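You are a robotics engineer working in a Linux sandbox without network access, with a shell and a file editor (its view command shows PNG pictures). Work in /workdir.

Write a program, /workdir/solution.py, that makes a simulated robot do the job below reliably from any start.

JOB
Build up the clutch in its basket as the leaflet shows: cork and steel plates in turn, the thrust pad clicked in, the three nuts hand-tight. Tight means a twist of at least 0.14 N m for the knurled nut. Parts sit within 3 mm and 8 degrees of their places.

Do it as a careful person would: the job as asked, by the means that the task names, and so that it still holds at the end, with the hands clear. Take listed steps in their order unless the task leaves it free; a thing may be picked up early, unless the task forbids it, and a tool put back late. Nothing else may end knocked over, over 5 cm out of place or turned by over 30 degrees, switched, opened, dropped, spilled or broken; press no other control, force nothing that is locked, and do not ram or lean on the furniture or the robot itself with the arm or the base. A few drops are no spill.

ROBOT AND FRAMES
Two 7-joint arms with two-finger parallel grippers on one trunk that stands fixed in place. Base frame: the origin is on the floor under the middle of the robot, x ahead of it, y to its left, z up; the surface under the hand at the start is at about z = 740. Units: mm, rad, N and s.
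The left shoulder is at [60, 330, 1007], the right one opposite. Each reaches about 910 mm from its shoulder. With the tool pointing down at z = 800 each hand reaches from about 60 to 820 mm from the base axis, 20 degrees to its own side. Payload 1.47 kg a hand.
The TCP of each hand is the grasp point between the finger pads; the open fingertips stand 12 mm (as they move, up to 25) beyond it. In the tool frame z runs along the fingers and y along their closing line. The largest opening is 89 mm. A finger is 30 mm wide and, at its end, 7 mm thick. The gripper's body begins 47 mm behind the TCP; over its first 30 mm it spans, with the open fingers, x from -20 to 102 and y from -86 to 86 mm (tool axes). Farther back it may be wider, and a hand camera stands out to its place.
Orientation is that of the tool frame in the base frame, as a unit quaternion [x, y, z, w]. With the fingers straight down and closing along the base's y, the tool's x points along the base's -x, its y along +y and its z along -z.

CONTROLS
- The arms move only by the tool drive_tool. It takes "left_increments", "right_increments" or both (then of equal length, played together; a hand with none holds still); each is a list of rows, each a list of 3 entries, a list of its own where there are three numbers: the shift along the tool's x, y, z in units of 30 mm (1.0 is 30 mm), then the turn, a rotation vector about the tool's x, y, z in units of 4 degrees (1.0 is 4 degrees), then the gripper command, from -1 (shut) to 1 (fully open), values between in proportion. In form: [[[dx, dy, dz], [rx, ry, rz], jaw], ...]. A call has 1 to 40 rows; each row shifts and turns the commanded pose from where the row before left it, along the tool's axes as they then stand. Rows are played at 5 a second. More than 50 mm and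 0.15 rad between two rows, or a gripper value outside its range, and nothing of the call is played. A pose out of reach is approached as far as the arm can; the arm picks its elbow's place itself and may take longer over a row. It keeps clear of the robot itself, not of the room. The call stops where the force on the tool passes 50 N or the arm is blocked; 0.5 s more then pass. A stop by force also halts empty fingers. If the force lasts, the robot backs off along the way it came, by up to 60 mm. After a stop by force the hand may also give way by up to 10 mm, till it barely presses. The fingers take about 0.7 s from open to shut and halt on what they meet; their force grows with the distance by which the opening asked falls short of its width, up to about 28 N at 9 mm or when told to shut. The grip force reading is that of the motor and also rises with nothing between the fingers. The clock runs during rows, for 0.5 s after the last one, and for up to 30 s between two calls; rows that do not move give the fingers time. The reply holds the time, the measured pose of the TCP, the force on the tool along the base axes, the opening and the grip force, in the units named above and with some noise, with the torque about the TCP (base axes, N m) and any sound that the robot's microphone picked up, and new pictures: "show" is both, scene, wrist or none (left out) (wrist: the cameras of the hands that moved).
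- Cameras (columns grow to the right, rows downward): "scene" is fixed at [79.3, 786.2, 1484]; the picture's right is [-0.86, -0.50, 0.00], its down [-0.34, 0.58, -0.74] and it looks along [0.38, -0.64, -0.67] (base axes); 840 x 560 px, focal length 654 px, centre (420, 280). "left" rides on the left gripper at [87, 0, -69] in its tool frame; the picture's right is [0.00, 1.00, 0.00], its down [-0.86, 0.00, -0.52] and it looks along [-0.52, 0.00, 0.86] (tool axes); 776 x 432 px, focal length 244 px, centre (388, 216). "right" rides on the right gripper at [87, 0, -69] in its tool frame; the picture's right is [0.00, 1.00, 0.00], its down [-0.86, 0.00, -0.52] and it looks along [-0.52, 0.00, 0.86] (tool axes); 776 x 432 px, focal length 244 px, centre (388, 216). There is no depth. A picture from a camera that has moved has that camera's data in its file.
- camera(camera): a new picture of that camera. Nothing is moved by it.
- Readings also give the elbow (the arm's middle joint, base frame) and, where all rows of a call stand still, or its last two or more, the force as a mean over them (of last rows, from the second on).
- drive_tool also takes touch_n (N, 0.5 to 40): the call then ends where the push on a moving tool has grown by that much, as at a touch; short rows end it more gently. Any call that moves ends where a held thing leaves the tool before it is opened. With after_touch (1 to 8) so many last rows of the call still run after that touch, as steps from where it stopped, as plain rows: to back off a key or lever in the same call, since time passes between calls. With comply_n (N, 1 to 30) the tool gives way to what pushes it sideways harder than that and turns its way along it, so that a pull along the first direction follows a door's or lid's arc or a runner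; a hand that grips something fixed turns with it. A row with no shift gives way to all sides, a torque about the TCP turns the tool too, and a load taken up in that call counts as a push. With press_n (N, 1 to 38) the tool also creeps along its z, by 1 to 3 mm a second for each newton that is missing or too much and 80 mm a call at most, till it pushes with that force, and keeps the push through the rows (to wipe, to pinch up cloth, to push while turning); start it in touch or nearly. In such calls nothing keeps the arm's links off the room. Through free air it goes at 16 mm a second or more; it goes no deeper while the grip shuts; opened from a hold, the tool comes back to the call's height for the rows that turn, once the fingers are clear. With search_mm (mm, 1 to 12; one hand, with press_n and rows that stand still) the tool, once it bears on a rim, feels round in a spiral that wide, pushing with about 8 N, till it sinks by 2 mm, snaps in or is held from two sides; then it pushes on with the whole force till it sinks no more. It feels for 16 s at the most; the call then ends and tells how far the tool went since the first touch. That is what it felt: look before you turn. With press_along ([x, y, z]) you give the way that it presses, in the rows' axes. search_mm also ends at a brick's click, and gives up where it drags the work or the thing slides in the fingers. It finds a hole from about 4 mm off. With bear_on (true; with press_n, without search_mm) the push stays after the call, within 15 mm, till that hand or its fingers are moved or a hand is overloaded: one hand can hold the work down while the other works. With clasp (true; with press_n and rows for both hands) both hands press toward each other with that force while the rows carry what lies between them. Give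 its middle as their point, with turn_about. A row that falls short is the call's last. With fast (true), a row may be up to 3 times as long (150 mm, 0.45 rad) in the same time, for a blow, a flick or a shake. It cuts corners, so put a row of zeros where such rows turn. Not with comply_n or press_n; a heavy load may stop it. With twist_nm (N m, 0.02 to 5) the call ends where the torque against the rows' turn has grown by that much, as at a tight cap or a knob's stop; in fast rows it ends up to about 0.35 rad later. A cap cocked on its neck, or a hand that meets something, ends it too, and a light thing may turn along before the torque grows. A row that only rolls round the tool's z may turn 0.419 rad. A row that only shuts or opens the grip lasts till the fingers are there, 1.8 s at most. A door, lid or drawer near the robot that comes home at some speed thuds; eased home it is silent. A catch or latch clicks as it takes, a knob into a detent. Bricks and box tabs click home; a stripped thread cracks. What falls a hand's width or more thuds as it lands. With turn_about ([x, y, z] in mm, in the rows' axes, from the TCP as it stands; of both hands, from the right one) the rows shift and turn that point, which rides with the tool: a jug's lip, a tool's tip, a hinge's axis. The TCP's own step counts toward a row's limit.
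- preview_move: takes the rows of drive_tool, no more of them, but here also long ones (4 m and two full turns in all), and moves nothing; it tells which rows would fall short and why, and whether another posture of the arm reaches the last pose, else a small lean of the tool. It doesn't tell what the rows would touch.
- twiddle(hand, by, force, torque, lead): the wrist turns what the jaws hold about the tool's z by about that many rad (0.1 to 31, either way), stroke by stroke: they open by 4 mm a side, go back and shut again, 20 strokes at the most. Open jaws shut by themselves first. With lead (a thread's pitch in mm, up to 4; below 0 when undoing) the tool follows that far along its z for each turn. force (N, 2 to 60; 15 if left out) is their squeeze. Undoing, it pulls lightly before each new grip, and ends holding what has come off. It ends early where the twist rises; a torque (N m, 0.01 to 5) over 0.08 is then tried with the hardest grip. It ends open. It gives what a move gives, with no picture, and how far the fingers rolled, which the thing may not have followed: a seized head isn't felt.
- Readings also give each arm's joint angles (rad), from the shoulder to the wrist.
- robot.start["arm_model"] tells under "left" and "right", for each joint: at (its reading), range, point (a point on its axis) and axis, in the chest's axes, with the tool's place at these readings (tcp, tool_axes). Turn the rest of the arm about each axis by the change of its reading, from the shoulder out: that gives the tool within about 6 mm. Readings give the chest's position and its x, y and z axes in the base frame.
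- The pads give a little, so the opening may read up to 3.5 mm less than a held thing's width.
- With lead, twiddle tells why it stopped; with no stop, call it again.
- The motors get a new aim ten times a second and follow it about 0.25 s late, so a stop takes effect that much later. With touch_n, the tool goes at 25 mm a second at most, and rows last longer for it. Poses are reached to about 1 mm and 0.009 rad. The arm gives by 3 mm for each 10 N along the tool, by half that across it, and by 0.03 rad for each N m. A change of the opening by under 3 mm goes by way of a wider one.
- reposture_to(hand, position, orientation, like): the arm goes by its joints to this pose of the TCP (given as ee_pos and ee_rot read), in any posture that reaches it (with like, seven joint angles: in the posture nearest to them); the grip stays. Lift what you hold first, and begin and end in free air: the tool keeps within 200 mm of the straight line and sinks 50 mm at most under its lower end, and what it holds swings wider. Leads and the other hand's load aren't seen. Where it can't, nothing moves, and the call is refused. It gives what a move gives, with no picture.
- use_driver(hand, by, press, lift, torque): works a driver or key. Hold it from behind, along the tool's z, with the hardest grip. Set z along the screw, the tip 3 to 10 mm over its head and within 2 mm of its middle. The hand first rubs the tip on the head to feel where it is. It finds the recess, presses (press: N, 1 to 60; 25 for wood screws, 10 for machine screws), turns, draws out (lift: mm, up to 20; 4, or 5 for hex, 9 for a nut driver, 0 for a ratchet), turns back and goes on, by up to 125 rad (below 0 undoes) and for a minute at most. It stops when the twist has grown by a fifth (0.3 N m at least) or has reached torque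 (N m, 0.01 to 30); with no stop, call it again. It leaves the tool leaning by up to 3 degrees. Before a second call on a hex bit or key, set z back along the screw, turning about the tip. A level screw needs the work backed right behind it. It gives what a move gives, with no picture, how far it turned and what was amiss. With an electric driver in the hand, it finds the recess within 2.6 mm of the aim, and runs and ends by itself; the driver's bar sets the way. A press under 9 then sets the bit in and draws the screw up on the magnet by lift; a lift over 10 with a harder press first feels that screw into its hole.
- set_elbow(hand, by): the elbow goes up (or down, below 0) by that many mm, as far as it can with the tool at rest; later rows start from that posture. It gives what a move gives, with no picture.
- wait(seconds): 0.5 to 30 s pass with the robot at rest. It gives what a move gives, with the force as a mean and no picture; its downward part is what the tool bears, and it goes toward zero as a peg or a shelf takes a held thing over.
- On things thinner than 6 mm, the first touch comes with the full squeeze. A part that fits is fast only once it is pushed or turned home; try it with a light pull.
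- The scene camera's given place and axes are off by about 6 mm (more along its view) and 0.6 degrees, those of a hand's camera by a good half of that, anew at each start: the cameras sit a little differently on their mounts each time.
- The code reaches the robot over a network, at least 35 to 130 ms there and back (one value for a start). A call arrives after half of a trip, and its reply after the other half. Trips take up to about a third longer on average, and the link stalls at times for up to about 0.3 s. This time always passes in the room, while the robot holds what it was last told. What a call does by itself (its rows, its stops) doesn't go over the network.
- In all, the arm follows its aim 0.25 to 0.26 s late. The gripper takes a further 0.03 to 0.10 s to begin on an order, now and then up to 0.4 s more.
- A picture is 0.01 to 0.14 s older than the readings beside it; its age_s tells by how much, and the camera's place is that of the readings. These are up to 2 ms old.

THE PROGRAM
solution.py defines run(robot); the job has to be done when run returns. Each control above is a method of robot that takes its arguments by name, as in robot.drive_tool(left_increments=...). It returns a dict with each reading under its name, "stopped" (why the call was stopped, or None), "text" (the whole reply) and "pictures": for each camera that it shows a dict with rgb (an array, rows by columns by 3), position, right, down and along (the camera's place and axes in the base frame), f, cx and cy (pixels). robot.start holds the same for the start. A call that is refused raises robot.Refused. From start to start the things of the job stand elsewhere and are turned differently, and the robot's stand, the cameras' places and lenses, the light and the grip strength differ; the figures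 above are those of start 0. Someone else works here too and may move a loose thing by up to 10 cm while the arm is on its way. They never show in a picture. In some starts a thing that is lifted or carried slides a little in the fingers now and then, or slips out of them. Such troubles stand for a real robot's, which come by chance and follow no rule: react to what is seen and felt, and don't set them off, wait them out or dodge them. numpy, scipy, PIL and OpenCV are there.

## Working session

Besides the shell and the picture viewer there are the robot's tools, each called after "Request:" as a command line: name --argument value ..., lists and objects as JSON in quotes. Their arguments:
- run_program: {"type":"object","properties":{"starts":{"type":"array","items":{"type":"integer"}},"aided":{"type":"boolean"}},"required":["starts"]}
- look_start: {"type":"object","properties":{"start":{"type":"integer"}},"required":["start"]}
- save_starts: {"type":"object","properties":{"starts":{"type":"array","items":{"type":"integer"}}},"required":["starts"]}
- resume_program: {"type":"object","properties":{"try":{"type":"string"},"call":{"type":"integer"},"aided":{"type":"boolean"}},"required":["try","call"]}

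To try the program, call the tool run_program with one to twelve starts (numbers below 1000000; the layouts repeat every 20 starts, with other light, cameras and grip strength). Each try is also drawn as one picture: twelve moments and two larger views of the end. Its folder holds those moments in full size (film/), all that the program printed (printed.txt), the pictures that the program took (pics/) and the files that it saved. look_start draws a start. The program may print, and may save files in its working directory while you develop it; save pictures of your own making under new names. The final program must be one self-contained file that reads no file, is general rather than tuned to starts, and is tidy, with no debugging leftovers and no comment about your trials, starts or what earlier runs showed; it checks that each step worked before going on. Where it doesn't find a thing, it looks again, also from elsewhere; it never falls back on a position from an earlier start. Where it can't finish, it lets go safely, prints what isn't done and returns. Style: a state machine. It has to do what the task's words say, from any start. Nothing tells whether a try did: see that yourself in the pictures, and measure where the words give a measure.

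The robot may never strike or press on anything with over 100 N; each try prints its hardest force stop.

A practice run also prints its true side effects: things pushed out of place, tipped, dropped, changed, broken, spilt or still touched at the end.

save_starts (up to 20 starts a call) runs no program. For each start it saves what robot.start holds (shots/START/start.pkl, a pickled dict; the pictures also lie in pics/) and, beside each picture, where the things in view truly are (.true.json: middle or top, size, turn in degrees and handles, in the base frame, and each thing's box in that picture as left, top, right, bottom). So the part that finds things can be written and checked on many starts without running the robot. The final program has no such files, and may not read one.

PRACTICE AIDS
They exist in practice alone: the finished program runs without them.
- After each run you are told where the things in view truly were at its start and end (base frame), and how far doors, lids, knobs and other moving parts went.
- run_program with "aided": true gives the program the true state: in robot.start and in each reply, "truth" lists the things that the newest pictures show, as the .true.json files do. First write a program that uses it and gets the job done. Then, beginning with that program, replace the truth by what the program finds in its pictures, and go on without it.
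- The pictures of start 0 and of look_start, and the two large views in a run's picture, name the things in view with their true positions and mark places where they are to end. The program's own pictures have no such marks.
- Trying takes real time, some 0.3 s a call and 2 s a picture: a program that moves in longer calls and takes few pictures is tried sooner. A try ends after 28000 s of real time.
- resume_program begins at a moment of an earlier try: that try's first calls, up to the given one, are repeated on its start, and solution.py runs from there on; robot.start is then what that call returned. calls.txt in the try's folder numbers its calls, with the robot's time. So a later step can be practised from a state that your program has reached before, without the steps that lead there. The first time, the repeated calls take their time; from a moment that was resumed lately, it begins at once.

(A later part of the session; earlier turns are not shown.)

```bash
cd /workdir; grep -v -e 'cork plate' -e 'steel plate' -e washer tab.txt | sed -n '55,400p' | sed -e 's/\.0//g' | awk '{print}' | sed -E 's/\[(14, 14, 20|98, 98, 58|98, 98, 18|16, 16, 15|19, 19, 11|124, 124, 64)\]//'; grep -e 'cork plate' -e 'steel plate' -e washer tab.txt | sed -E 's/^ *([a-z]+ [a-z]+) \[[^]]*\]/\1/' | sort | uniq -c
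```

```text
== 6 [406.9, 220.6, 1066.5] [451, -103.3, 1016.2] [  93.2  913.4 1416.9] 243.7
    clutch basket [500, 120, 784] rel [0, 0]  -90 0 [752, 816] 
    clutch hub [348, 120, 781] rel [-152, 0]  -70 0 [752, 810] 
    clutch spring [256, 232, 750] rel [-244, 112]  -98 0 [740, 760] 
    clutch spring [436, 14, 762] rel [-64, -106]  -14 0 [752, 772] 
    clutch spring [458, 210, 762] rel [-42, 90]  177 0 [752, 772] 
    knurled nut [254, 54, 745] rel [-246, -66]  -45 0 [740, 751] 
    pressure plate [365, -210, 769] rel [-135, -330]  -75 0 [760, 778] 
    thrust pad [608, 52, 747] rel [108, -68]  -172 0 [740, 755] 
== 7 [382.6, 83.4, 1090.9] [342.8, -189.2, 1110.8] [ -30.6  713.7 1450.6] 243.7
    clutch basket [500, 70, 784] rel [0, 0]  -90 0 [752, 816] 
    clutch hub [327, 44, 781] rel [-173, -26]  169 0 [752, 810] 
    clutch spring [445, 157, 762] rel [-55, 87]  171 0 [752, 772] 
    clutch spring [489, 162, 762] rel [-11, 92]  -152 0 [752, 772] 
    clutch spring [603, 12, 750] rel [103, -58]  22 0 [740, 760] 
    knurled nut [265, -74, 750] rel [-235, -144]  -82 90 [736, 763] 
    pressure plate [370, -279, 763] rel [-130, -349]  96 2 [752, 774] 
    thrust pad [632, -127, 751] rel [132, -197]  -170 136 [739, 763] 
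== 8 [446.9, 120.3, 1005.8] [402.3, -228.7, 1060.2] [  92.6  751.6 1418.2] 243.7
    clutch basket [617, 41, 784] rel [0, 0]  105 0 [752, 816] 
    clutch hub [395, 31, 781] rel [-222, -10]  -108 0 [752, 810] 
    clutch spring [366, 331, 750] rel [-251, 290]  -178 0 [740, 760] 
    clutch spring [416, 132, 762] rel [-201, 91]  136 0 [752, 772] 
    clutch spring [508, 47, 762] rel [-109, 6]  -70 0 [752, 772] 
    knurled nut [704, -77, 751] rel [87, -118]  -80 49 [738, 763] 
    pressure plate [461, -285, 763] rel [-156, -326]  17 3 [751, 775] 
    thrust pad [720, -234, 747] rel [103, -275]  -167 0 [740, 755] 
== 9 [461.9, 236.4, 1031.4] [375.5, -111.1, 1112.2] [  54.7   -2.  1818.9] 243.7
    clutch basket [550, 120, 784] rel [0, 0]  -90 0 [752, 816] 
    clutch hub [398, 120, 781] rel [-152, 0]  -70 0 [752, 810] 
    clutch spring [315, 243, 750] rel [-235, 123]  177 0 [740, 760] 
    clutch spring [654, 145, 750] rel [104, 25]  79 0 [740, 760] 
    clutch spring [656, -31, 750] rel [106, -151]  8 0 [740, 760] 
    knurled nut [557, 26, 757] rel [7, -94]  18 0 [752, 763] 
    pressure plate [415, -210, 769] rel [-135, -330]  -75 0 [760, 778] 
    thrust pad [637, 115, 759] rel [87, -5]  -103 0 [752, 767] 
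== 10 [398.7, 234.8, 1099.8] [379.4, -97.2, 1090.6] [ 164.3  800.4 1456.2] 243.7
    clutch basket [650, 170, 784] rel [0, 0]  -90 0 [752, 816] 
    clutch hub [512, 181, 781] rel [-138, 11]  -166 0 [752, 810] 
    clutch spring [405, 280, 750] rel [-245, 110]  -144 0 [740, 760] 
    clutch spring [412, 404, 750] rel [-238, 234]  -130 0 [740, 760] 
    clutch spring [638, 84, 762] rel [-12, -86]  -94 0 [752, 772] 
    knurled nut [405, 159, 745] rel [-245, -11]  144 0 [740, 751] 
    pressure plate [521, -228, 761] rel [-129, -398]  175 14 [739, 782] 
    thrust pad [761, -106, 747] rel [111, -276]  54 0 [740, 755] 
== 11 [379.1, 265.7, 1112.5] [446, -124, 1038.2] [  71.   138.  1823.8] 243.7
    clutch basket [450, 120, 784] rel [0, 0]  -90 0 [752, 816] 
    clutch hub [253, 116, 781] rel [-197, -4]  -93 0 [752, 810] 
    clutch spring [308, 41, 762] rel [-142, -79]  37 0 [752, 772] 
    clutch spring [359, 89, 762] rel [-91, -31]  12 0 [752, 772] 
    clutch spring [575, 171, 747] rel [125, 51]  85 90 [737, 757] 
    knurled nut [344, 174, 757] rel [-106, 54]  151 0 [752, 763] 
    pressure plate [271, -297, 757] rel [-179, -417]  -122 10 [737, 778] 
    thrust pad [579, -117, 747] rel [129, -237]  179 0 [740, 755] 
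== 12 [374, 115.7, 1081.2] [410.9, -213.1, 1074.7] [  -4.5  769.9 1408.3] 243.7
    clutch basket [602, 123, 784] rel [0, 0]  -90 0 [752, 816] 
    clutch hub [451, 122, 781] rel [-151, -1]  -70 0 [752, 810] 
    clutch spring [351, 203, 750] rel [-251, 80]  65 0 [740, 760] 
    clutch spring [362, 83, 750] rel [-240, -40]  -74 0 [740, 760] 
    clutch spring [553, 36, 762] rel [-49, -87]  9 0 [752, 772] 
    knurled nut [439, -151, 757] rel [-163, -274]  144 0 [752, 763] 
    pressure plate [468, -313, 755] rel [-134, -436]  74 8 [738, 773] 
    thrust pad [379, -52, 747] rel [-223, -175]  94 0 [740, 755] 
== 13 [385.1, 71.3, 1088.2] [438.8, -304.2, 1038.9] [ 153.1  806.8 1449.3] 243.7
    clutch basket [500, 70, 784] rel [0, 0]  -90 0 [752, 816] 
    clutch hub [348, 70, 781] rel [-152, 0]  -70 0 [752, 810] 
    clutch spring [255, 88, 750] rel [-245, 18]  -174 0 [740, 760] 
    clutch spring [265, 207, 750] rel [-235, 137]  -152 0 [740, 760] 
    clutch spring [403, -40, 762] rel [-97, -110]  2 0 [752, 772] 
    knurled nut [273, -217, 745] rel [-227, -287]  76 0 [740, 751] 
    pressure plate [365, -260, 769] rel [-135, -330]  -75 0 [760, 778] 
    thrust pad [260, -142, 747] rel [-240, -212]  -100 0 [740, 755] 
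== 14 [424.8, 183.7, 1031] [435.5, -157.6, 1055.1] [ 114.5  832.7 1407.2] 243.7
    clutch basket [500, 120, 784] rel [0, 0]  -90 0 [752, 816] 
    clutch hub [341, 142, 781] rel [-159, 22]  1 0 [752, 810] 
    clutch spring [250, 50, 750] rel [-250, -70]  -3 0 [740, 760] 
    clutch spring [439, 26, 762] rel [-61, -94]  162 0 [752, 772] 
    clutch spring [606, 33, 750] rel [106, -87]  147 0 [740, 760] 
    knurled nut [287, 33, 757] rel [-213, -87]  28 0 [752, 763] 
    pressure plate [360, -270, 762] rel [-140, -390]  144 8 [743, 780] 
    thrust pad [617, -171, 747] rel [117, -291]  -56 0 [740, 755] 
== 15 [447.1, 119.4, 1015.1] [395.3, -240.8, 1092.5] [-101.4  -26.4 1791.2] 243.7
    clutch basket [458, 75, 784] rel [0, 0]  -90 0 [752, 816] 
    clutch hub [306, 75, 781] rel [-152, 0]  -70 0 [752, 810] 
    clutch spring [223, -3, 747] rel [-235, -78]  -110 90 [738, 755] 
    knurled nut [234, -80, 751] rel [-224, -155]  -161 51 [738, 763] 
    knurled nut [256, -221, 757] rel [-202, -296]  54 0 [752, 763] 
    knurled nut [270, -17, 757] rel [-188, -92]  -90 0 [752, 763] 
    pressure plate [261, -333, 757] rel [-197, -408]  138 10 [737, 777] 
    thrust pad [428, 158, 759] rel [-30, 83]  -2 0 [752, 767] 
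== 16 [411.3, 355.6, 1054.3] [448.3, -115, 1037.5] [  33.3  298.1 1783.2] 243.7
    clutch basket [450, 170, 784] rel [0, 0]  -90 0 [752, 816] 
    clutch hub [298, 170, 781] rel [-152, 0]  -70 0 [752, 810] 
    clutch spring [205, 143, 750] rel [-245, -27]  180 0 [740, 760] 
    clutch spring [216, 340, 750] rel [-234, 170]  30 0 [740, 760] 
    clutch spring [574, 403, 750] rel [124, 233]  -117 0 [740, 760] 
    knurled nut [220, -115, 745] rel [-230, -285]  -116 0 [740, 751] 
    pressure plate [246, -214, 758] rel [-204, -384]  67 9 [739, 778] 
    thrust pad [526, 76, 759] rel [76, -94]  9 0 [752, 767] 
== 17 [425.1, 182.7, 1012] [469.3, -260.1, 1015.6] [ 243.5  753.8 1517.6] 243.7
    clutch basket [550, 70, 784] rel [0, 0]  -90 0 [752, 816] 
    clutch hub [398, 70, 781] rel [-152, 0]  -70 0 [752, 810] 
    clutch spring [310, 155, 750] rel [-240, 85]  -116 0 [740, 760] 
    clutch spring [319, 344, 750] rel [-231, 274]  49 0 [740, 760] 
    clutch spring [660, 147, 750] rel [110, 77]  52 0 [740, 760] 
    knurled nut [322, -122, 745] rel [-228, -192]  25 0 [740, 751] 
    pressure plate [339, -316, 757] rel [-211, -386]  -54 10 [739, 776] 
    thrust pad [325, -23, 747] rel [-225, -93]  -73 0 [740, 755] 
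== 18 [414.8, 205.6, 1083.2] [376.2, -108.6, 1089.4] [  65.1  -78.7 1768.4] 243.7
    clutch basket [500, 120, 784] rel [0, 0]  -90 0 [752, 816] 
    clutch hub [297, 123, 781] rel [-203, 3]  121 0 [752, 810] 
    clutch spring [358, 212, 762] rel [-142, 92]  -90 0 [752, 772] 
    clutch spring [503, 20, 762] rel [3, -100]  109 0 [752, 772] 
    clutch spring [611, 395, 750] rel [111, 275]  124 0 [740, 760] 
    knurled nut [252, 20, 745] rel [-248, -100]  -21 0 [740, 751] 
    pressure plate [300, -266, 759] rel [-200, -386]  100 9 [738, 779] 
    thrust pad [606, 157, 747] rel [106, 37]  62 0 [740, 755] 
== 19 [425.5, 181.9, 1033.3] [426.3, -180.1, 1061.2] [ -35.5  843.5 1229.3] 243.7
    clutch basket [500, 70, 784] rel [0, 0]  -90 0 [752, 816] 
    clutch hub [348, 70, 781] rel [-152, 0]  -70 0 [752, 810] 
    clutch spring [248, 50, 750] rel [-252, -20]  179 0 [740, 760] 
    clutch spring [377, 160, 762] rel [-123, 90]  -112 0 [752, 772] 
    clutch spring [590, 113, 762] rel [90, 43]  14 0 [752, 772] 
    knurled nut [272, -29, 745] rel [-228, -99]  -54 0 [740, 751] 
    pressure plate [359, -359, 756] rel [-141, -429]  -120 8 [737, 775] 
    thrust pad [461, -19, 759] rel [-39, -89]  140 0 [752, 767] 
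      1 cork plate rel [-134.0, 330.0] [111.0, 103.0, 3.0] -57.0 0 [760.0, 763.0] 
      1 cork plate rel [-135.0, 189.0] [111.0, 103.0, 3.0] -60.0 0 [760.0, 763.0] 
     18 cork plate rel [-135.0, 190.0] [111.0, 103.0, 3.0] -60.0 0 [760.0, 763.0] 
     17 cork plate rel [-135.0, 330.0] [111.0, 103.0, 3.0] -57.0 0 [760.0, 763.0] 
      1 cork plate rel [-136.0, 329.0] [111.0, 103.0, 3.0] -57.0 0 [760.0, 763.0] 
      1 cork plate rel [-152.0, 219.0] [111.0, 103.0, 3.0] -60.0 0 [760.0, 763.0] 
      1 cork plate rel [-152.0, 359.0] [111.0, 103.0, 3.0] -57.0 0 [760.0, 763.0] 
      1 cork plate rel [-2.0, 219.0] [111.0, 103.0, 3.0] -63.0 0 [760.0, 763.0] 
      1 cork plate rel [-2.0, 359.0] [111.0, 103.0, 3.0] -61.0 0 [760.0, 763.0] 
      1 cork plate rel [14.0, 330.0] [111.0, 103.0, 3.0] -61.0 0 [760.0, 763.0] 
     19 cork plate rel [15.0, 190.0] [111.0, 103.0, 3.0] -63.0 0 [760.0, 763.0] 
     17 cork plate rel [15.0, 330.0] [111.0, 103.0, 3.0] -61.0 0 [760.0, 763.0] 
      1 cork plate rel [16.0, 330.0] [111.0, 103.0, 3.0] -61.0 0 [760.0, 763.0] 
      1 steel plate rel [-134.0, -191.0] [98.0, 98.0, 2.0] -78.0 0 [760.0, 762.0] 
     18 steel plate rel [-135.0, -190.0] [98.0, 98.0, 2.0] -78.0 0 [760.0, 762.0] 
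      1 steel plate rel [-152.0, -161.0] [98.0, 98.0, 2.0] -78.0 0 [760.0, 762.0] 
      1 steel plate rel [-2.0, -161.0] [98.0, 98.0, 2.0] -107.0 0 [760.0, 762.0] 
      1 steel plate rel [-2.0, -301.0] [98.0, 98.0, 2.0] -40.0 0 [760.0, 762.0] 
     18 steel plate rel [15.0, -190.0] [98.0, 98.0, 2.0] -107.0 0 [760.0, 762.0] 
     18 steel plate rel [15.0, -330.0] [98.0, 98.0, 2.0] -40.0 0 [760.0, 762.0] 
      1 steel plate rel [16.0, -190.0] [98.0, 98.0, 2.0] -107.0 0 [760.0, 762.0] 
      1 steel plate rel [17.0, -330.0] [98.0, 98.0, 2.0] -40.0 0 [760.0, 762.0] 
      1 thrust washer rel [41.0, 129.0] [42.0, 42.0, 4.0] -90.0 0 [760.0, 764.0] 
     19 thrust washer rel [58.0, 100.0] [42.0, 42.0, 4.0] -90.0 0 [760.0, 764.0] 
```

```bash
cd /workdir; mkdir -p v; python3 -c "
import pickle,cv2,numpy as np
ims=[]
for s in range(20):
    st=pickle.load(open(f'shots/{s}/start.pkl','rb'))
    ims.append(cv2.resize(st['pictures']['scene']['rgb'][:,:,::-1],(420,280),interpolation=cv2.INTER_AREA))
cv2.imwrite('v/scenes.png',np.vstack([np.hstack(ims[i*4:i*4+4]) for i in range(5)]))
"
```

```text
(no output)
```

View /workdir/v/scenes.png

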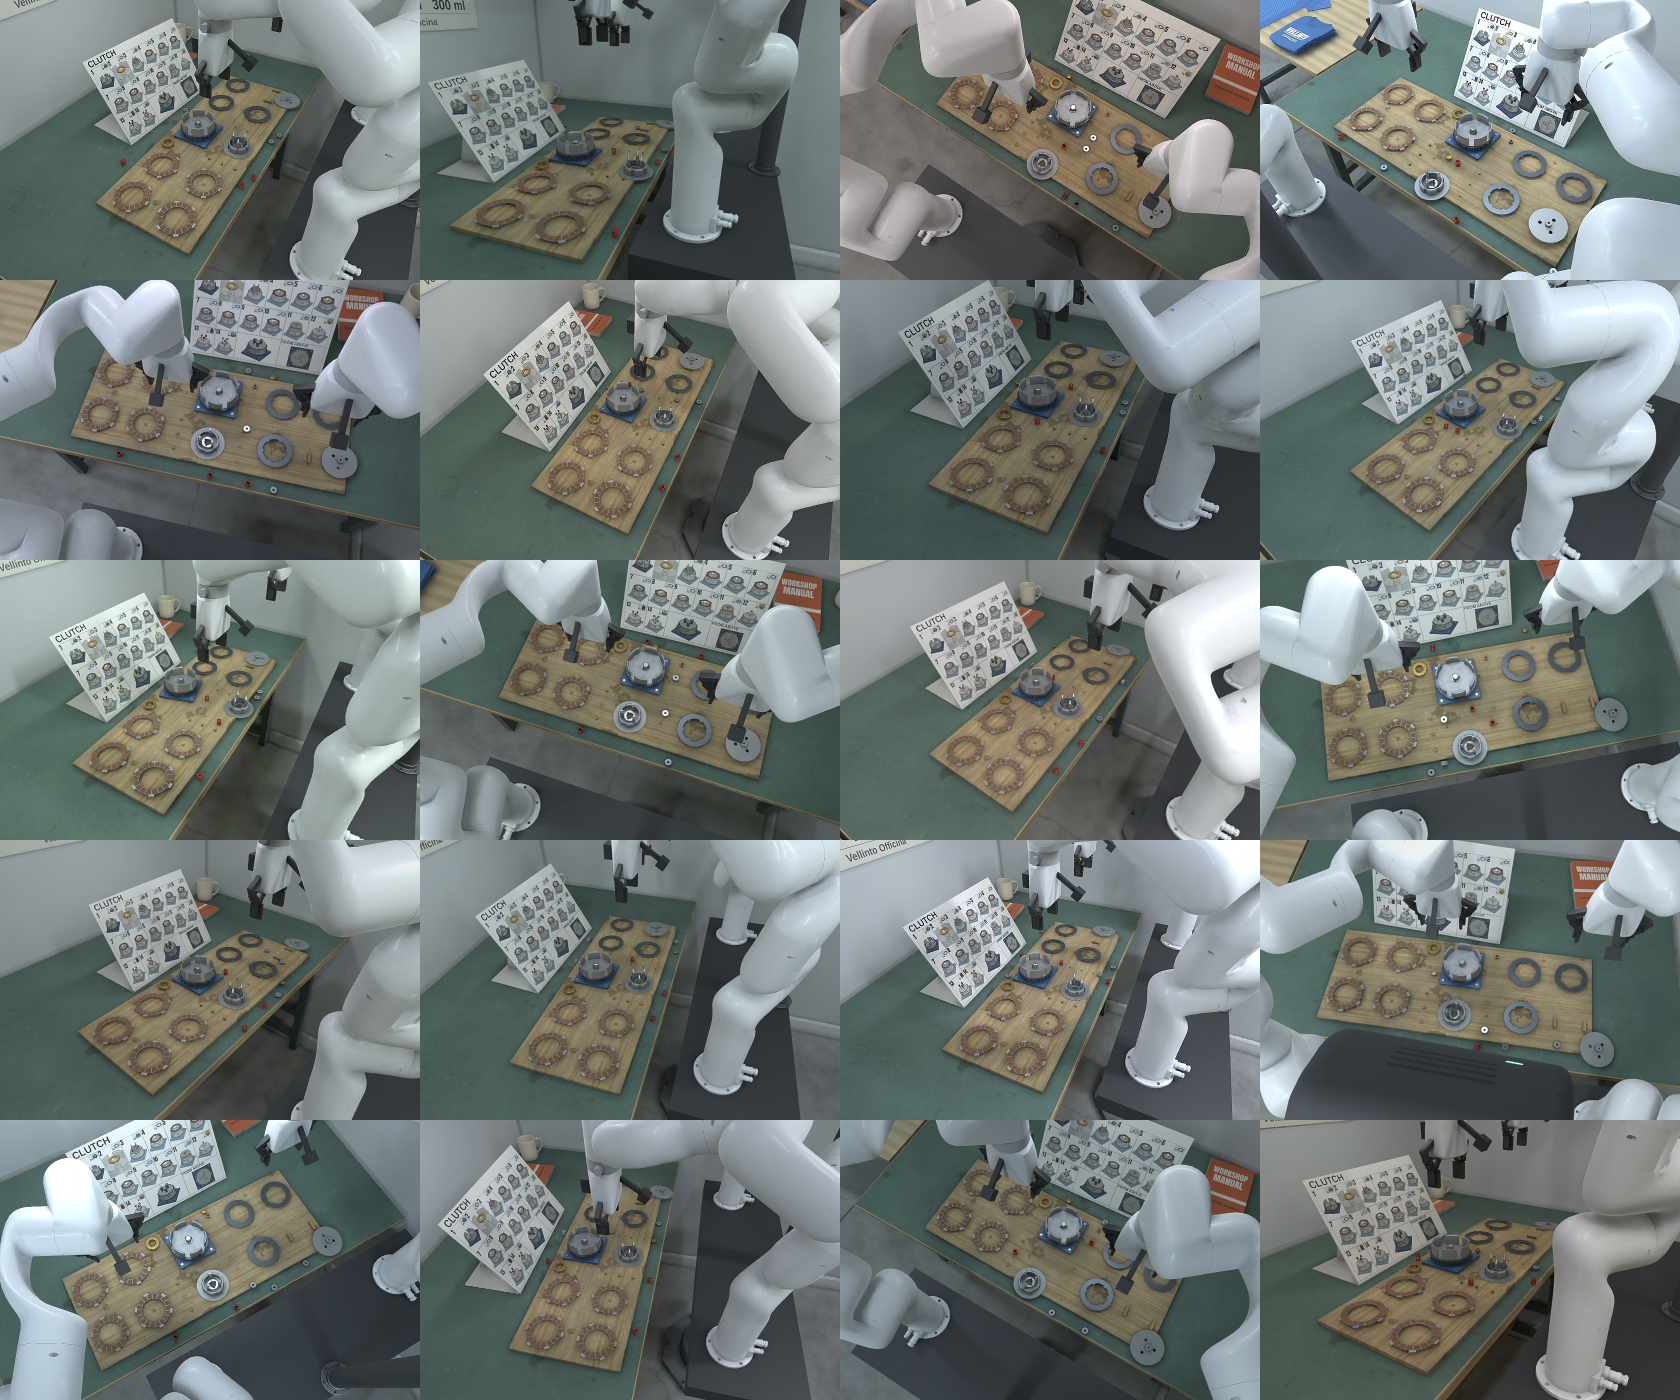

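```bash
cd /workdir; python3 -c "
import pickle,cv2,numpy as np
st=pickle.load(open('shots/2/start.pkl','rb'))
im=st['pictures']['scene']['rgb'][:,:,::-1]
cv2.imwrite('v/a.png',cv2.resize(im[0:280,420:760],None,fx=4,fy=4,interpolation=cv2.INTER_CUBIC))
st=pickle.load(open('shots/0/start.pkl','rb'))
def ray(p,u,v):
    d=np.array(p['along'])+np.array(p['right'])*(u-p['cx'])/p['f']+np.array(p['down'])*(v-p['cy'])/p['f']
    return np.array(p['position']),d/np.linalg.norm(d)
p=st['pictures']['scene']
def onz(p,u,v,z):
    o,d=ray(p,u,v); return o+d*(z-o[2])/d[2]
print(onz(p,262,289,740), onz(p,188,248,740))
print(onz(st['pictures']['right'],403,269,740),onz(st['pictures']['left'],421,280,740))
for z in (900,950,1000): print(onz(p,165,125,z),onz(p,345,37,z))
"
```

```text
[715.06683725 224.2648919  740.        ] [902.01783924 207.46687855 740.        ]
[ 689.86775132 -193.2793704   740.        ] [722.46120433 225.76978457 740.        ]
[1020.38698202   94.82339463  900.        ] [ 974.3615516  -405.14147717  900.        ]
[939.81446644 154.01659715 950.        ] [ 897.72956945 -303.14306303  950.        ]
[ 859.24195085  213.20979966 1000.        ] [ 821.09758729 -201.14464889 1000.        ]
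```

View /workdir/v/a.png

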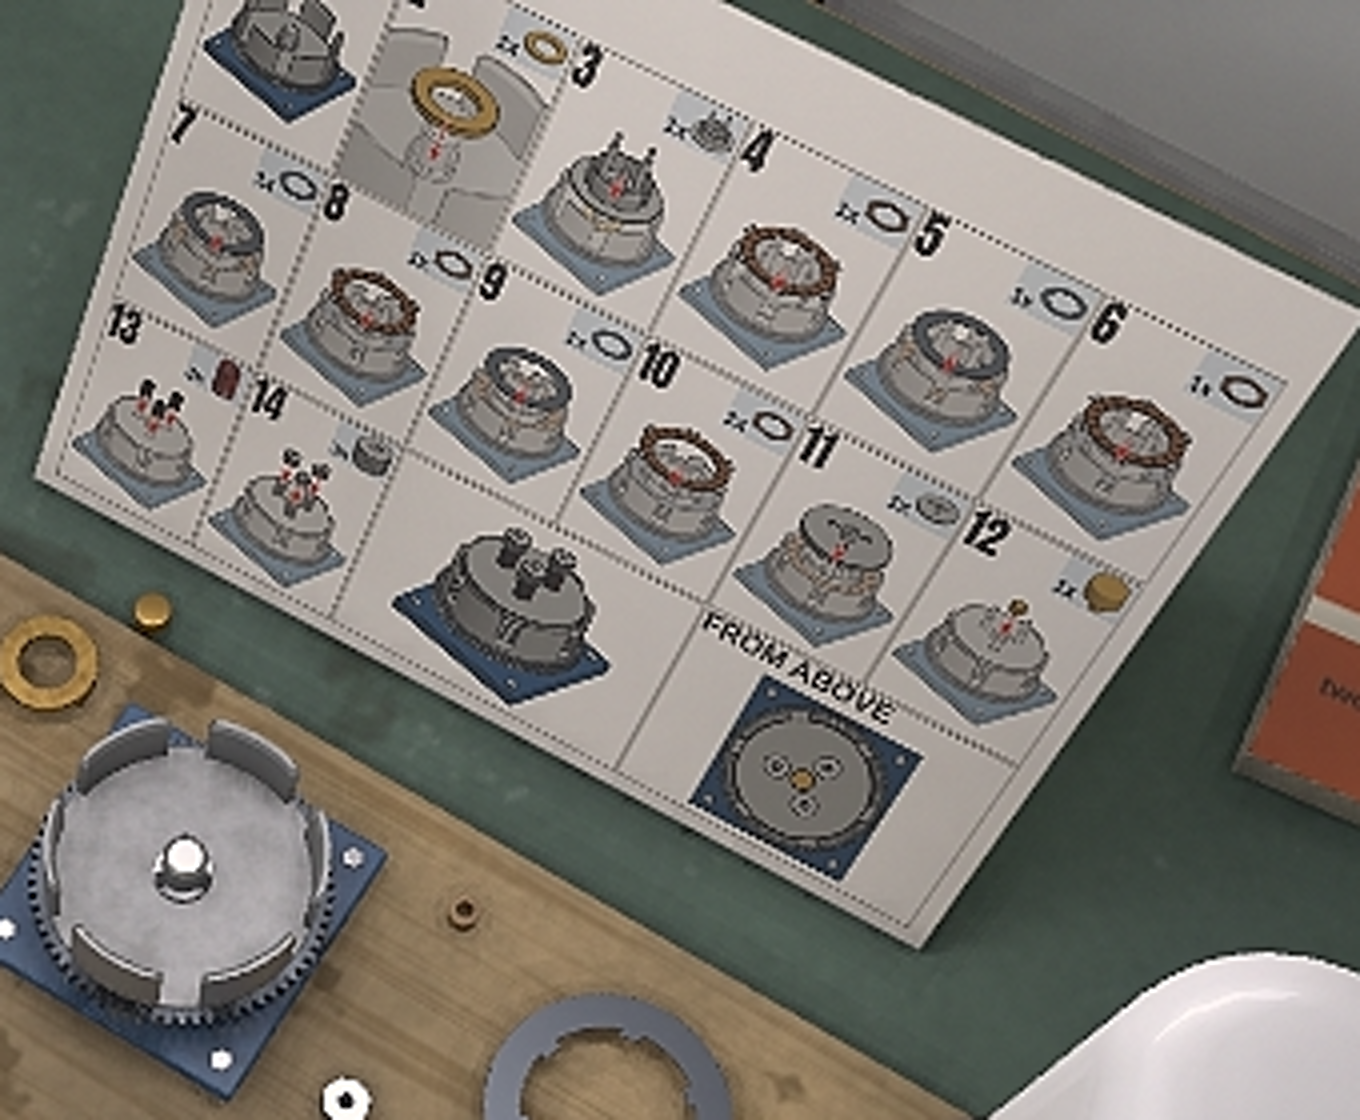

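```bash
mkdir -p /workdir/dev && cd /workdir/dev && cat > xlib.py <<'E'
import numpy as np, cv2, pickle, math, time
from scipy.spatial.transform import Rotation as Rot
DOWN=np.array([[-1.,0,0],[0,1,0],[0,0,-1]])
def Rz(a): return Rot.from_euler('z',a,degrees=True).as_matrix()
def Ry(a): return Rot.from_euler('y',a,degrees=True).as_matrix()
def Rx(a): return Rot.from_euler('x',a,degrees=True).as_matrix()
def down(yaw=0,pitch=0): return Rz(yaw)@Ry(-pitch)@DOWN
CAMP=np.array([87.,0,-69]); CAMA=np.array([-0.517,0,0.856])
def jaw_of(w): return float(np.clip(w/89*2-1,-1,1))
class Arm:
    def __init__(s,robot,hand):
        s.r=robot; s.h=hand; s.upd(robot.start); s.jaw=jaw_of(s.w); s.n=0
    def upd(s,o):
        s.o=o; h=s.h
        if h+'_ee_pos' in o:
            s.p=np.array(o[h+'_ee_pos'],float); s.R=Rot.from_quat(o[h+'_ee_rot']).as_matrix()
            s.f=np.array(o[h+'_wrist_force']); s.w=o[h+'_gripper_width']; s.tq=np.array(o[h+'_ft_torque']); s.g=o[h+'_grip_force']; s.q=o[h+'_joint angles']
        return o
    def rows(s,p,R,step=40,astep=8,jaw=None,p0=None,R0=None):
        p0=s.p if p0 is None else p0; R0=s.R if R0 is None else R0
        rv=Rot.from_matrix(R0.T@R).as_rotvec(); d=np.asarray(p,float)-p0
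        n=max(1,int(math.ceil(max(np.linalg.norm(d)/step,np.degrees(np.linalg.norm(rv))/astep))))
        out=[]
        for i in range(n):
            Ri=R0@Rot.from_rotvec(rv*i/n).as_matrix()
            out.append([list(map(float,Ri.T@d/n/30)),list(map(float,np.degrees(rv/n)/4)),s.jaw if jaw is None else jaw])
        return out
    def drive(s,rows,**k):
        s.jaw=rows[-1][2]
        return s.upd(s.r.drive_tool(**{s.h+'_increments':rows},**k))
    def go(s,p,R=None,step=40,astep=8,w=None,**k):
        R=s.R if R is None else R
        if w is not None: s.jaw=jaw_of(w)
        rows=s.rows(p,R,step,astep)
        while rows:
            o=s.drive(rows[:40],**k); rows=rows[40:]
            if o['stopped']: break
        return o
    def still(s,n=2,**k): return s.drive([[[0,0,0],[0,0,0],s.jaw]]*n,**k)
    def grip(s,w,n=1,**k):
        s.jaw=jaw_of(w); return s.still(n,**k)
    def pic(s,name=None):
        o=s.r.camera(camera=s.h); p=o['pictures'][s.h]
        if name:
            cv2.imwrite(name+'.png',p['rgb'][:,:,::-1]); pickle.dump(dict(p,tp=s.p,tR=s.R,truth=o.get('truth')),open(name+'.pkl','wb'))
        return p
    def look(s,target,dist,R,name=None):
        p=np.asarray(target,float)-R@(CAMP+CAMA*dist)
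        o=s.go(p,R); s.say('look'); return s.pic(name)
    def say(s,t=''):
        e=Rot.from_matrix(s.R@DOWN.T).as_euler('ZYX',degrees=True)
        print(t,s.h,'t',s.o.get('t'),'p',s.p.round(1),'ypr',e.round(2),'f',s.f,'tq',s.tq,'w',s.w,'g',s.g,s.o.get('stopped'))
E
cat > x1.py <<'E'
def run(robot):
    L=Arm(robot,'left'); R=Arm(robot,'right')
    print(robot.start.keys()); print(robot.start.get('truth'))
    R.go([380,-330,1064],down())
    # leaflet close-ups
    for i,(y,z) in enumerate([(130,920),(20,920),(-90,920),(-90,830),(20,830),(130,830)]):
        x=705+(z-740)*0.55
        L.look([x,y,z],165,down(0,35),f'leaf{i}')
    L.go([500,70,1000],down())
    print(L.o['text'])
    # camera straight down
    for n,t,d in [('basket',[550,70,790],170),('hub',[398,70,790],170),('cork',[415,260,762],160),('washer',[608,170,762],170)]:
        L.go([L.p[0],L.p[1],950]);L.look(t,d,down(0,-25),n+'_top')
    for n,t,d in [('basket',[550,70,780],190),('hub',[398,70,780],190),('cork',[415,260,762],150),('washer',[608,170,762],150)]:
        L.go([L.p[0],L.p[1],900]);L.look(t,d,down(0,0),n+'_obl')
    L.go([L.p[0],L.p[1],950]); L.look([319,208,750],150,down(0,0),'spring_obl')
    L.go([L.p[0],L.p[1],950]);L.go([400,330,1050],down())
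    for n,t,d in [('steel',[415,-120,762],160),('press',[352,-258,762],160),('pad',[562,-18,760],200),('nut',[315,-30,745],150)]:
        R.go([R.p[0],R.p[1],950]);R.look(t,d,down(0,-25),n+'_top')
        R.look(t,d,down(0,0),n+'_obl')
E
cat xlib.py x1.py > ../solution.py
```

```text
(no output)
```

Request:
run_program --starts '[0]' --aided true

```text
start 0: the program ran to its end; ended at 76 s after 63 calls; force stops 0; side effects: none; picture: runs/003_start0/film.png
truly, at the start (base frame, mm): clutch basket middle [550.0, 70.0, 784.0], turned -90.0 degrees; thrust washer middle [608.0, 170.0, 762.0], turned -90.0 degrees; clutch hub middle [398.0, 70.0, 781.0], turned -70.0 degrees; cork plate middle [415.0, 260.0, 761.0], turned -60.0 degrees; steel plate middle [415.0, -120.0, 761.0], turned -78.0 degrees; cork plate middle [565.0, 260.0, 761.0], turned -63.0 degrees; steel plate middle [565.0, -120.0, 761.0], turned -107.0 degrees; cork plate middle [415.0, 400.0, 761.0], turned -57.0 degrees; steel plate middle [565.0, -260.0, 761.0], turned -40.0 degrees; cork plate middle [565.0, 400.0, 761.0], turned -61.0 degrees; pressure plate middle [352.0, -258.0, 761.0], turned 90.0 degrees; clutch spring middle [319.0, 208.0, 750.0], turned 61.0 degrees; clutch spring middle [302.0, 162.0, 750.0], turned 92.0 degrees; clutch spring middle [684.0, 306.0, 750.0], turned -84.0 degrees; thrust pad middle [562.0, -18.0, 759.0], turned -122.0 degrees; knurled nut middle [668.0, -25.0, 745.0], turned 133.0 degrees
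truly, at the end (base frame, mm): clutch basket middle [550.0, 70.0, 784.0], turned -90.0 degrees; thrust washer middle [608.0, 170.0, 762.0], turned -90.0 degrees; clutch hub middle [398.0, 70.0, 781.0], turned -70.0 degrees; cork plate middle [415.0, 260.0, 761.0], turned -60.0 degrees; steel plate middle [415.0, -120.0, 761.0], turned -78.0 degrees; cork plate middle [565.0, 260.0, 761.0], turned -63.0 degrees; steel plate middle [565.0, -120.0, 761.0], turned -107.0 degrees; cork plate middle [415.0, 400.0, 761.0], turned -57.0 degrees; steel plate middle [565.0, -260.0, 761.0], turned -40.0 degrees; cork plate middle [565.0, 400.0, 761.0], turned -61.0 degrees; pressure plate middle [352.0, -258.0, 761.0], turned 90.0 degrees; clutch spring middle [319.0, 208.0, 750.0], turned 61.0 degrees; clutch spring middle [302.0, 162.0, 750.0], turned 92.0 degrees; clutch spring middle [684.0, 306.0, 750.0], turned -84.0 degrees; thrust pad middle [562.0, -18.0, 759.0], turned -122.0 degrees; knurled nut middle [317.0, -17.0, 745.0], turned 165.0 degrees
-0.4]
right_ft_torque: [-0.02, -0.02, 0.03]
right_gripper_width: 88.8
right_grip_force: 0.1
right_joint angles: [1.241, -0.649, -0.719, 2.164, -0.417, 1.506, -2.482]
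right_elbow: [48.4, -479.3, 1264.5]
left joints allow a turn about the tool's z of: [0.349, -5.76]
chest position: [-0.1, -0.0, 1006.9]
chest axes: [[1.0, 0.0, 0.0], [0.0, 1.0, 0.0], [0.0, 0.0, 1.0]]
hardest press of base, trunk or arm so far: 38 N
stops so far: 1
look left t 20.6 p [583.   70.9 859.5] ypr [-0.07 24.82  0.22] f [ 0.1 -0.2  0.3] tq [-0.02  0.01  0.  ] w 88.9 g 0.0 None
look left t 24.4 p [429.5  69.9 859.7] ypr [-0.05 24.96 -0.25] f [0.7 1.1 0.3] tq [0.   0.01 0.02] w 88.9 g 0.1 None
look left t 27.8 p [445.9 262.3 821.7] ypr [-0.15 25.07 -0.15] f [ 0.9 -0.3 -0.4] tq [-0.01  0.02 -0.01] w 88.9 g 0.1 None
look left t 31.5 p [639.9 168.7 832.7] ypr [ 0.15 25.29  0.15] f [ 0.  -0.3 -0.5] tq [0.01 0.   0.03] w 88.9 g 0.1 None
look left t 35.4 p [539.   72.1 873.3] ypr [-0.23  0.23 -0.  ] f [ 0.6 -0.5 -0.4] tq [0.02 0.   0.01] w 88.9 g 0.0 None
look left t 39.3 p [387.4  70.7 872.4] ypr [0. 0. 0.] f [ 0.  -0.4  0.2] tq [-0.01  0.04 -0.02] w 88.9 g 0.0 None
look left t 42.9 p [422. 258. 823.] ypr [-0.11  0.11 -0.11] f [-0.1 -0.5 -1. ] tq [0.03 0.02 0.01] w 88.9 g 0.1 None
look left t 46.8 p [620.  172.9 819.2] ypr [-0.11  0.    0.  ] f [-1.   0.  -1.4] tq [-0.02  0.    0.  ] w 88.9 g 0.0 None
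look left t 51.6 p [328.2 207.3 810.4] ypr [ 0.34 -0.23 -0.  ] f [ 0.8 -0.7  0. ] tq [0.03 0.   0.05] w 88.9 g 0.0 None
look right t 58.1 p [ 450.6 -119.4  822.7] ypr [ 0.15 24.96  0.15] f [0.8 0.5 0.5] tq [ 0.01  0.01 -0.01] w 88.8 g 0.1 None
look right t 59.6 p [ 417.8 -119.   830.5] ypr [-0.34  0.    0.23] f [-0.4  0.5 -0.5] tq [-0.03 -0.01  0.  ] w 88.8 g 0.1 None
look right t 62.8 p [ 384.5 -255.6  823.2] ypr [ 0.23 25.07 -0.54] f [-0.3  0.9  0.6] tq [-0.02  0.    0.01] w 88.8 g 0.0 None
look right t 64.4 p [ 355.3 -259.9  831.5] ypr [-0.34  0.    0.23] f [-0.3 -0.3 -1.1] tq [-0.01 -0.04 -0.02] w 88.8 g 0.0 None
look right t 68.6 p [591.4 -16.6 858.4] ypr [ 0.15 24.96  0.15] f [0.1 0.6 0.3] tq [ 0.03 -0.04  0.02] w 88.8 g 0.2 None
look right t 70.3 p [545.  -17.1 862.5] ypr [-0.34  0.11 -0.11] f [0.1 0.3 0.3] tq [-0.01 -0.05 -0.02] w 88.8 g 0.0 None
look right t 73.8 p [348.7 -31.1 795.3] ypr [-0.03 24.96 -0.12] f [-1.1 -0.1  0. ] tq [0.02 0.01 0.02] w 88.8 g 0.0 None
look right t 75.3 p [325.1 -29.  804. ] ypr [-0.11  0.34  0.23] f [-0.4  0.4  0.3] tq [ 0.02 -0.01  0.03] w 88.8 g 0.1 None
```

```bash
cd /workdir/runs/003_start0; ls . pics | head -80; cut -c1-600 printed.txt | head -40; head -20 calls.txt | cut -c1-250
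```

```text
.:
basket_obl.pkl
basket_obl.png
basket_top.pkl
basket_top.png
calls.txt
cork_obl.pkl
cork_obl.png
cork_top.pkl
cork_top.png
film
film.png
hub_obl.pkl
hub_obl.png
hub_top.pkl
hub_top.png
leaf0.pkl
leaf0.png
leaf1.pkl
leaf1.png
leaf2.pkl
leaf2.png
leaf3.pkl
leaf3.png
leaf4.pkl
leaf4.png
leaf5.pkl
leaf5.png
nut_obl.pkl
nut_obl.png
nut_top.pkl
nut_top.png
pad_obl.pkl
pad_obl.png
pad_top.pkl
pad_top.png
pics
press_obl.pkl
press_obl.png
press_top.pkl
press_top.png
printed.txt
solution.py
spring_obl.pkl
spring_obl.png
steel_obl.pkl
steel_obl.png
steel_top.pkl
steel_top.png
washer_obl.pkl
washer_obl.png
washer_top.pkl
washer_top.png

pics:
000_left.json
000_left.png
000_right.json
000_right.png
000_scene.json
000_scene.png
003_left.json
003_left.png
006_left.json
006_left.png
008_left.json
008_left.png
010_left.json
010_left.png
013_left.json
013_left.png
015_left.json
015_left.png
020_left.json
020_left.png
024_left.json
024_left.png
027_left.json
027_left.png
031_left.json
dict_keys(['stopped', 'text', 't', 'left_ee_pos', 'left_ee_rot', 'left_wrist_force', 'left_ft_torque', 'left_gripper_width', 'left_grip_force', 'left_joint angles', 'left_elbow', 'right_ee_pos', 'right_ee_rot', 'right_wrist_force', 'right_ft_torque', 'right_gripper_width', 'right_grip_force', 'right_joint angles', 'right_elbow', 'chest position', 'chest axes', 'truth', 'pictures', 'arm_model'])
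[{'name': 'clutch basket', 'centre': [550.0, 70.0, 784.0], 'size': [124.0, 124.0, 64.0], 'yaw': -90.0, 'tilt': 0, 'foot_top_z': [752.0, 816.0]}, {'name': 'thrust washer', 'centre': [608.0, 170.0, 762.0], 'size': [42.0, 42.0, 4.0], 'yaw': -90.0, 'tilt': 0, 'foot_top_z': [760.0, 764.0]}, {'name': 'clutch hub', 'centre': [398.0, 70.0, 781.0], 'size': [98.0, 98.0, 58.0], 'yaw': -70.0, 'tilt': 0, 'foot_top_z': [752.0, 810.0]}, {'name': 'cork plate', 'centre': [415.0, 260.0, 761.0], 'size': [111.0, 103.0, 3.0], 'yaw': -60.0, 'tilt': 0, 'foot_top_z': [760.0, 763.0]}, {'name': 'steel plate', 'centre':
look left t 4.2 p [765.2 128.3 980.8] ypr [ -0.09 -34.91  -0.09] f [0.7 0.8 1.1] tq [0.04 0.01 0.  ] w 88.9 g 0.0 None
look left t 5.8 p [763.7  19.5 979.8] ypr [  0.04 -35.02  -0.13] f [0.  0.9 0.9] tq [0.04 0.   0.01] w 88.9 g 0.1 None
look left t 7.9 p [763.  -86.5 980.2] ypr [  0.13 -35.17  -0.04] f [ 0.4 -0.2 -0.1] tq [0.   0.01 0.  ] w 88.9 g 0.0 None
look left t 9.4 p [715.8 -91.1 889.5] ypr [  0.09 -35.17   0.09] f [-0.3  0.3 -0.9] tq [-0.03 -0.03 -0.03] w 88.9 g 0.0 None
look left t 11.5 p [716.9  18.5 890.4] ypr [ -0.04 -34.55   0.13] f [ 0.2 -0.4 -0.1] tq [ 0.   -0.04 -0.02] w 88.9 g 0.1 None
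look left t 13.7 p [714.  127.9 890.9] ypr [ -0.13 -35.17   0.04] f [-1.1  0.3 -0.6] tq [-0.02  0.    0.01] w 88.9 g 0.1 None
t: 16.6
left_ee_pos: [497.8, 73.1, 999.4]
left_ee_rot: [-0.001, 1.0, -0.002, 0.001]
left_wrist_force: [0.4, -0.8, -0.5]
left_ft_torque: [-0.01, 0.0, 0.0]
left_gripper_width: 88.9
left_grip_force: 0.0
left_joint angles: [0.709, 0.106, -0.187, 1.822, 0.024, 1.211, -2.627]
left_elbow: [129.7, 282.5, 1292.4]
right_ee_pos: [398.4, -245.8, 1064.9]
right_ee_rot: [-0.002, 1.0, -0.003, 0.001]
right_wrist_force: [-0.2, 0.2, -0.4]
right_ft_torque: [-0.02, -0.02, 0.03]
right_gripper_width: 88.8
right_grip_force: 0.1
right_joint angles: [1.241, -0.649, -0.719, 2.164, -0.417, 1.506, -2.482]
right_elbow: [48.4, -479.3, 1264.5]
left joints allow a turn about the tool's z of: [0.349, -5.76]
chest position: [-0.1, -0.0, 1006.9]
chest axes: [[1.0, 0.0, 0.0], [0.0, 1.0, 0.0], [0.0, 0.0, 1.0]]
hardest press of base, trunk or arm so far: 38 N
stops so far: 1
look left t 20.6 p [583.   70.9 859.5] ypr [-0.07 24.82  0.22] f [ 0.1 -0.2  0.3] tq [-0.02  0.01  0.  ] w 88.9 g 0.0 None
look left t 24.4 p [429.5  69.9 859.7] ypr [-0.05 24.96 -0.25] f [0.7 1.1 0.3] tq [0.   0.01 0.02] w 88.9 g 0.1 None
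look left t 27.8 p [445.9 262.3 821.7] ypr [-0.15 25.07 -0.15] f [ 0.9 -0.3 -0.4] tq [-0.01  0.02 -0.01] w 88.9 g 0.1 None
look left t 31.5 p [639.9 168.7 832.7] ypr [ 0.15 25.29  0.15] f [ 0.  -0.3 -0.5] tq [0.01 0.   0.03] w 88.9 g 0.1 None
look left t 35.4 p [539.   72.1 873.3] ypr [-0.23  0.23 -0.  ] f [ 0.6 -0.5 -0.4] tq [0.02 0.   0.01] w 88.9 g 0.0 None
look left t 39.3 p [387.4  70.7 872.4] ypr [0. 0. 0.] f [ 0.  -0.4  0.2] tq [-0.01  0.04 -0.02] w 88.9 g 0.0 None
look left t 42.9 p [422. 258. 823.] ypr [-0.11  0.11 -0.11] f [-0.1 -0.5 -1. ] tq [0.03 0.02 0.01] w 88.9 g 0.1 None
look left t 46.8 p [620.  172.9 819.2] ypr [-0.11  0.    0.  ] f [-1.   0.  -1.4] tq [-0.02  0.    0.  ] w 88.9 g 0.0 None
look left t 51.6 p [328.2 207.3 810.4] ypr [ 0.34 -0.23 -0.  ] f [ 0.8 -0.7  0. ] tq [0.03 0.   0.05] w 88.9 g 0.0 None
look right t 58.1 p [ 450.6 -119.4  822.7] ypr [ 0.15 24.96  0.15] f [0.8 0.5 0.5] tq [ 0.01  0.01 -0.01] w 88.8 g 0.1 None
1 1.8 s drive_tool
2 4.2 s drive_tool
3 4.3 s camera
4 5.8 s drive_tool
5 5.9 s camera
6 7.9 s drive_tool
7 8.0 s camera
8 9.4 s drive_tool
9 9.5 s camera
10 11.5 s drive_tool
11 11.7 s camera
12 13.7 s drive_tool
13 13.8 s camera
14 16.6 s drive_tool
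15 18.4 s drive_tool
16 20.6 s drive_tool
17 20.7 s camera
18 22.8 s drive_tool
19 24.4 s drive_tool
20 24.6 s camera
```

View /workdir/runs/003_start0/film.png

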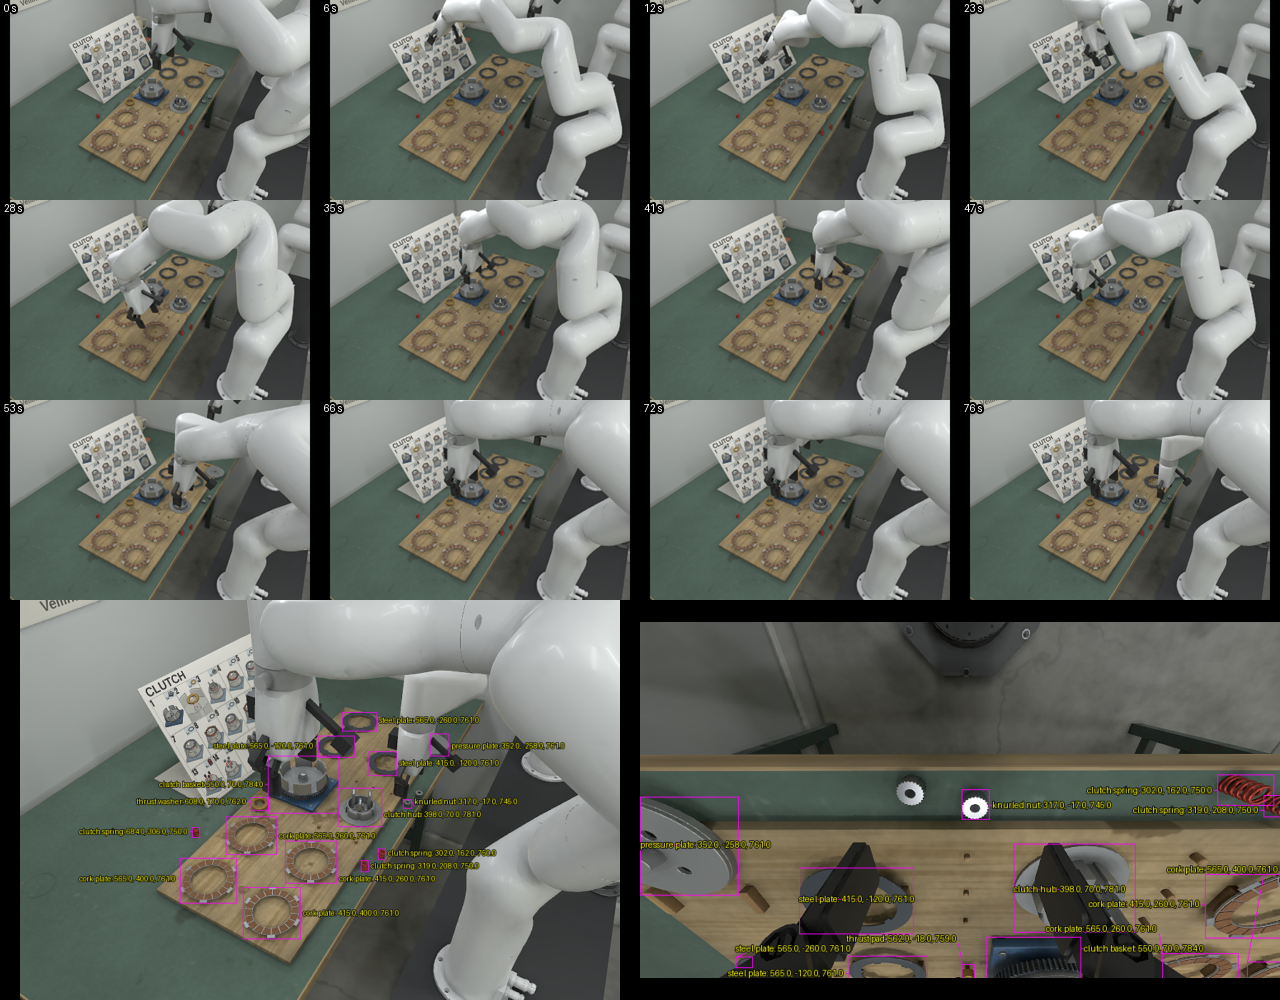

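```bash
cd /workdir; cat > dev/mont.py <<'E'
import sys,cv2,numpy as np
# mont.py out cols scale file[:x0,y0,x1,y1] ...
out,cols,sc=sys.argv[1],int(sys.argv[2]),float(sys.argv[3])
ims=[]
for a in sys.argv[4:]:
    f,*c=a.split(':'); im=cv2.imread(f)
    if c:
        x0,y0,x1,y1=map(int,c[0].split(',')); im=im[y0:y1,x0:x1]
    im=cv2.resize(im,None,fx=sc,fy=sc,interpolation=cv2.INTER_CUBIC if sc>1 else cv2.INTER_AREA)
    cv2.putText(im,f.split('/')[-1][:-4],(3,12),0,0.42,(0,255,255),1)
    ims.append(im)
H=max(i.shape[0] for i in ims); W=max(i.shape[1] for i in ims)
ims=[cv2.copyMakeBorder(i,0,H-i.shape[0],0,W-i.shape[1],0) for i in ims]
while len(ims)%cols: ims.append(np.zeros_like(ims[0]))
cv2.imwrite(out,np.vstack([np.hstack(ims[i:i+cols]) for i in range(0,len(ims),cols)]))
E
cd runs/003_start0; python3 ../../dev/mont.py ../../v/a.png 2 2 leaf1.png:180,0,600,330 leaf4.png:180,0,600,330; python3 ../../dev/mont.py ../../v/b.png 2 2.5 basket_top.png:260,90,516,340 basket_obl.png:260,90,516,340 hub_top.png:260,90,516,340 hub_obl.png:260,90,516,340
```

```text
(no output)
```

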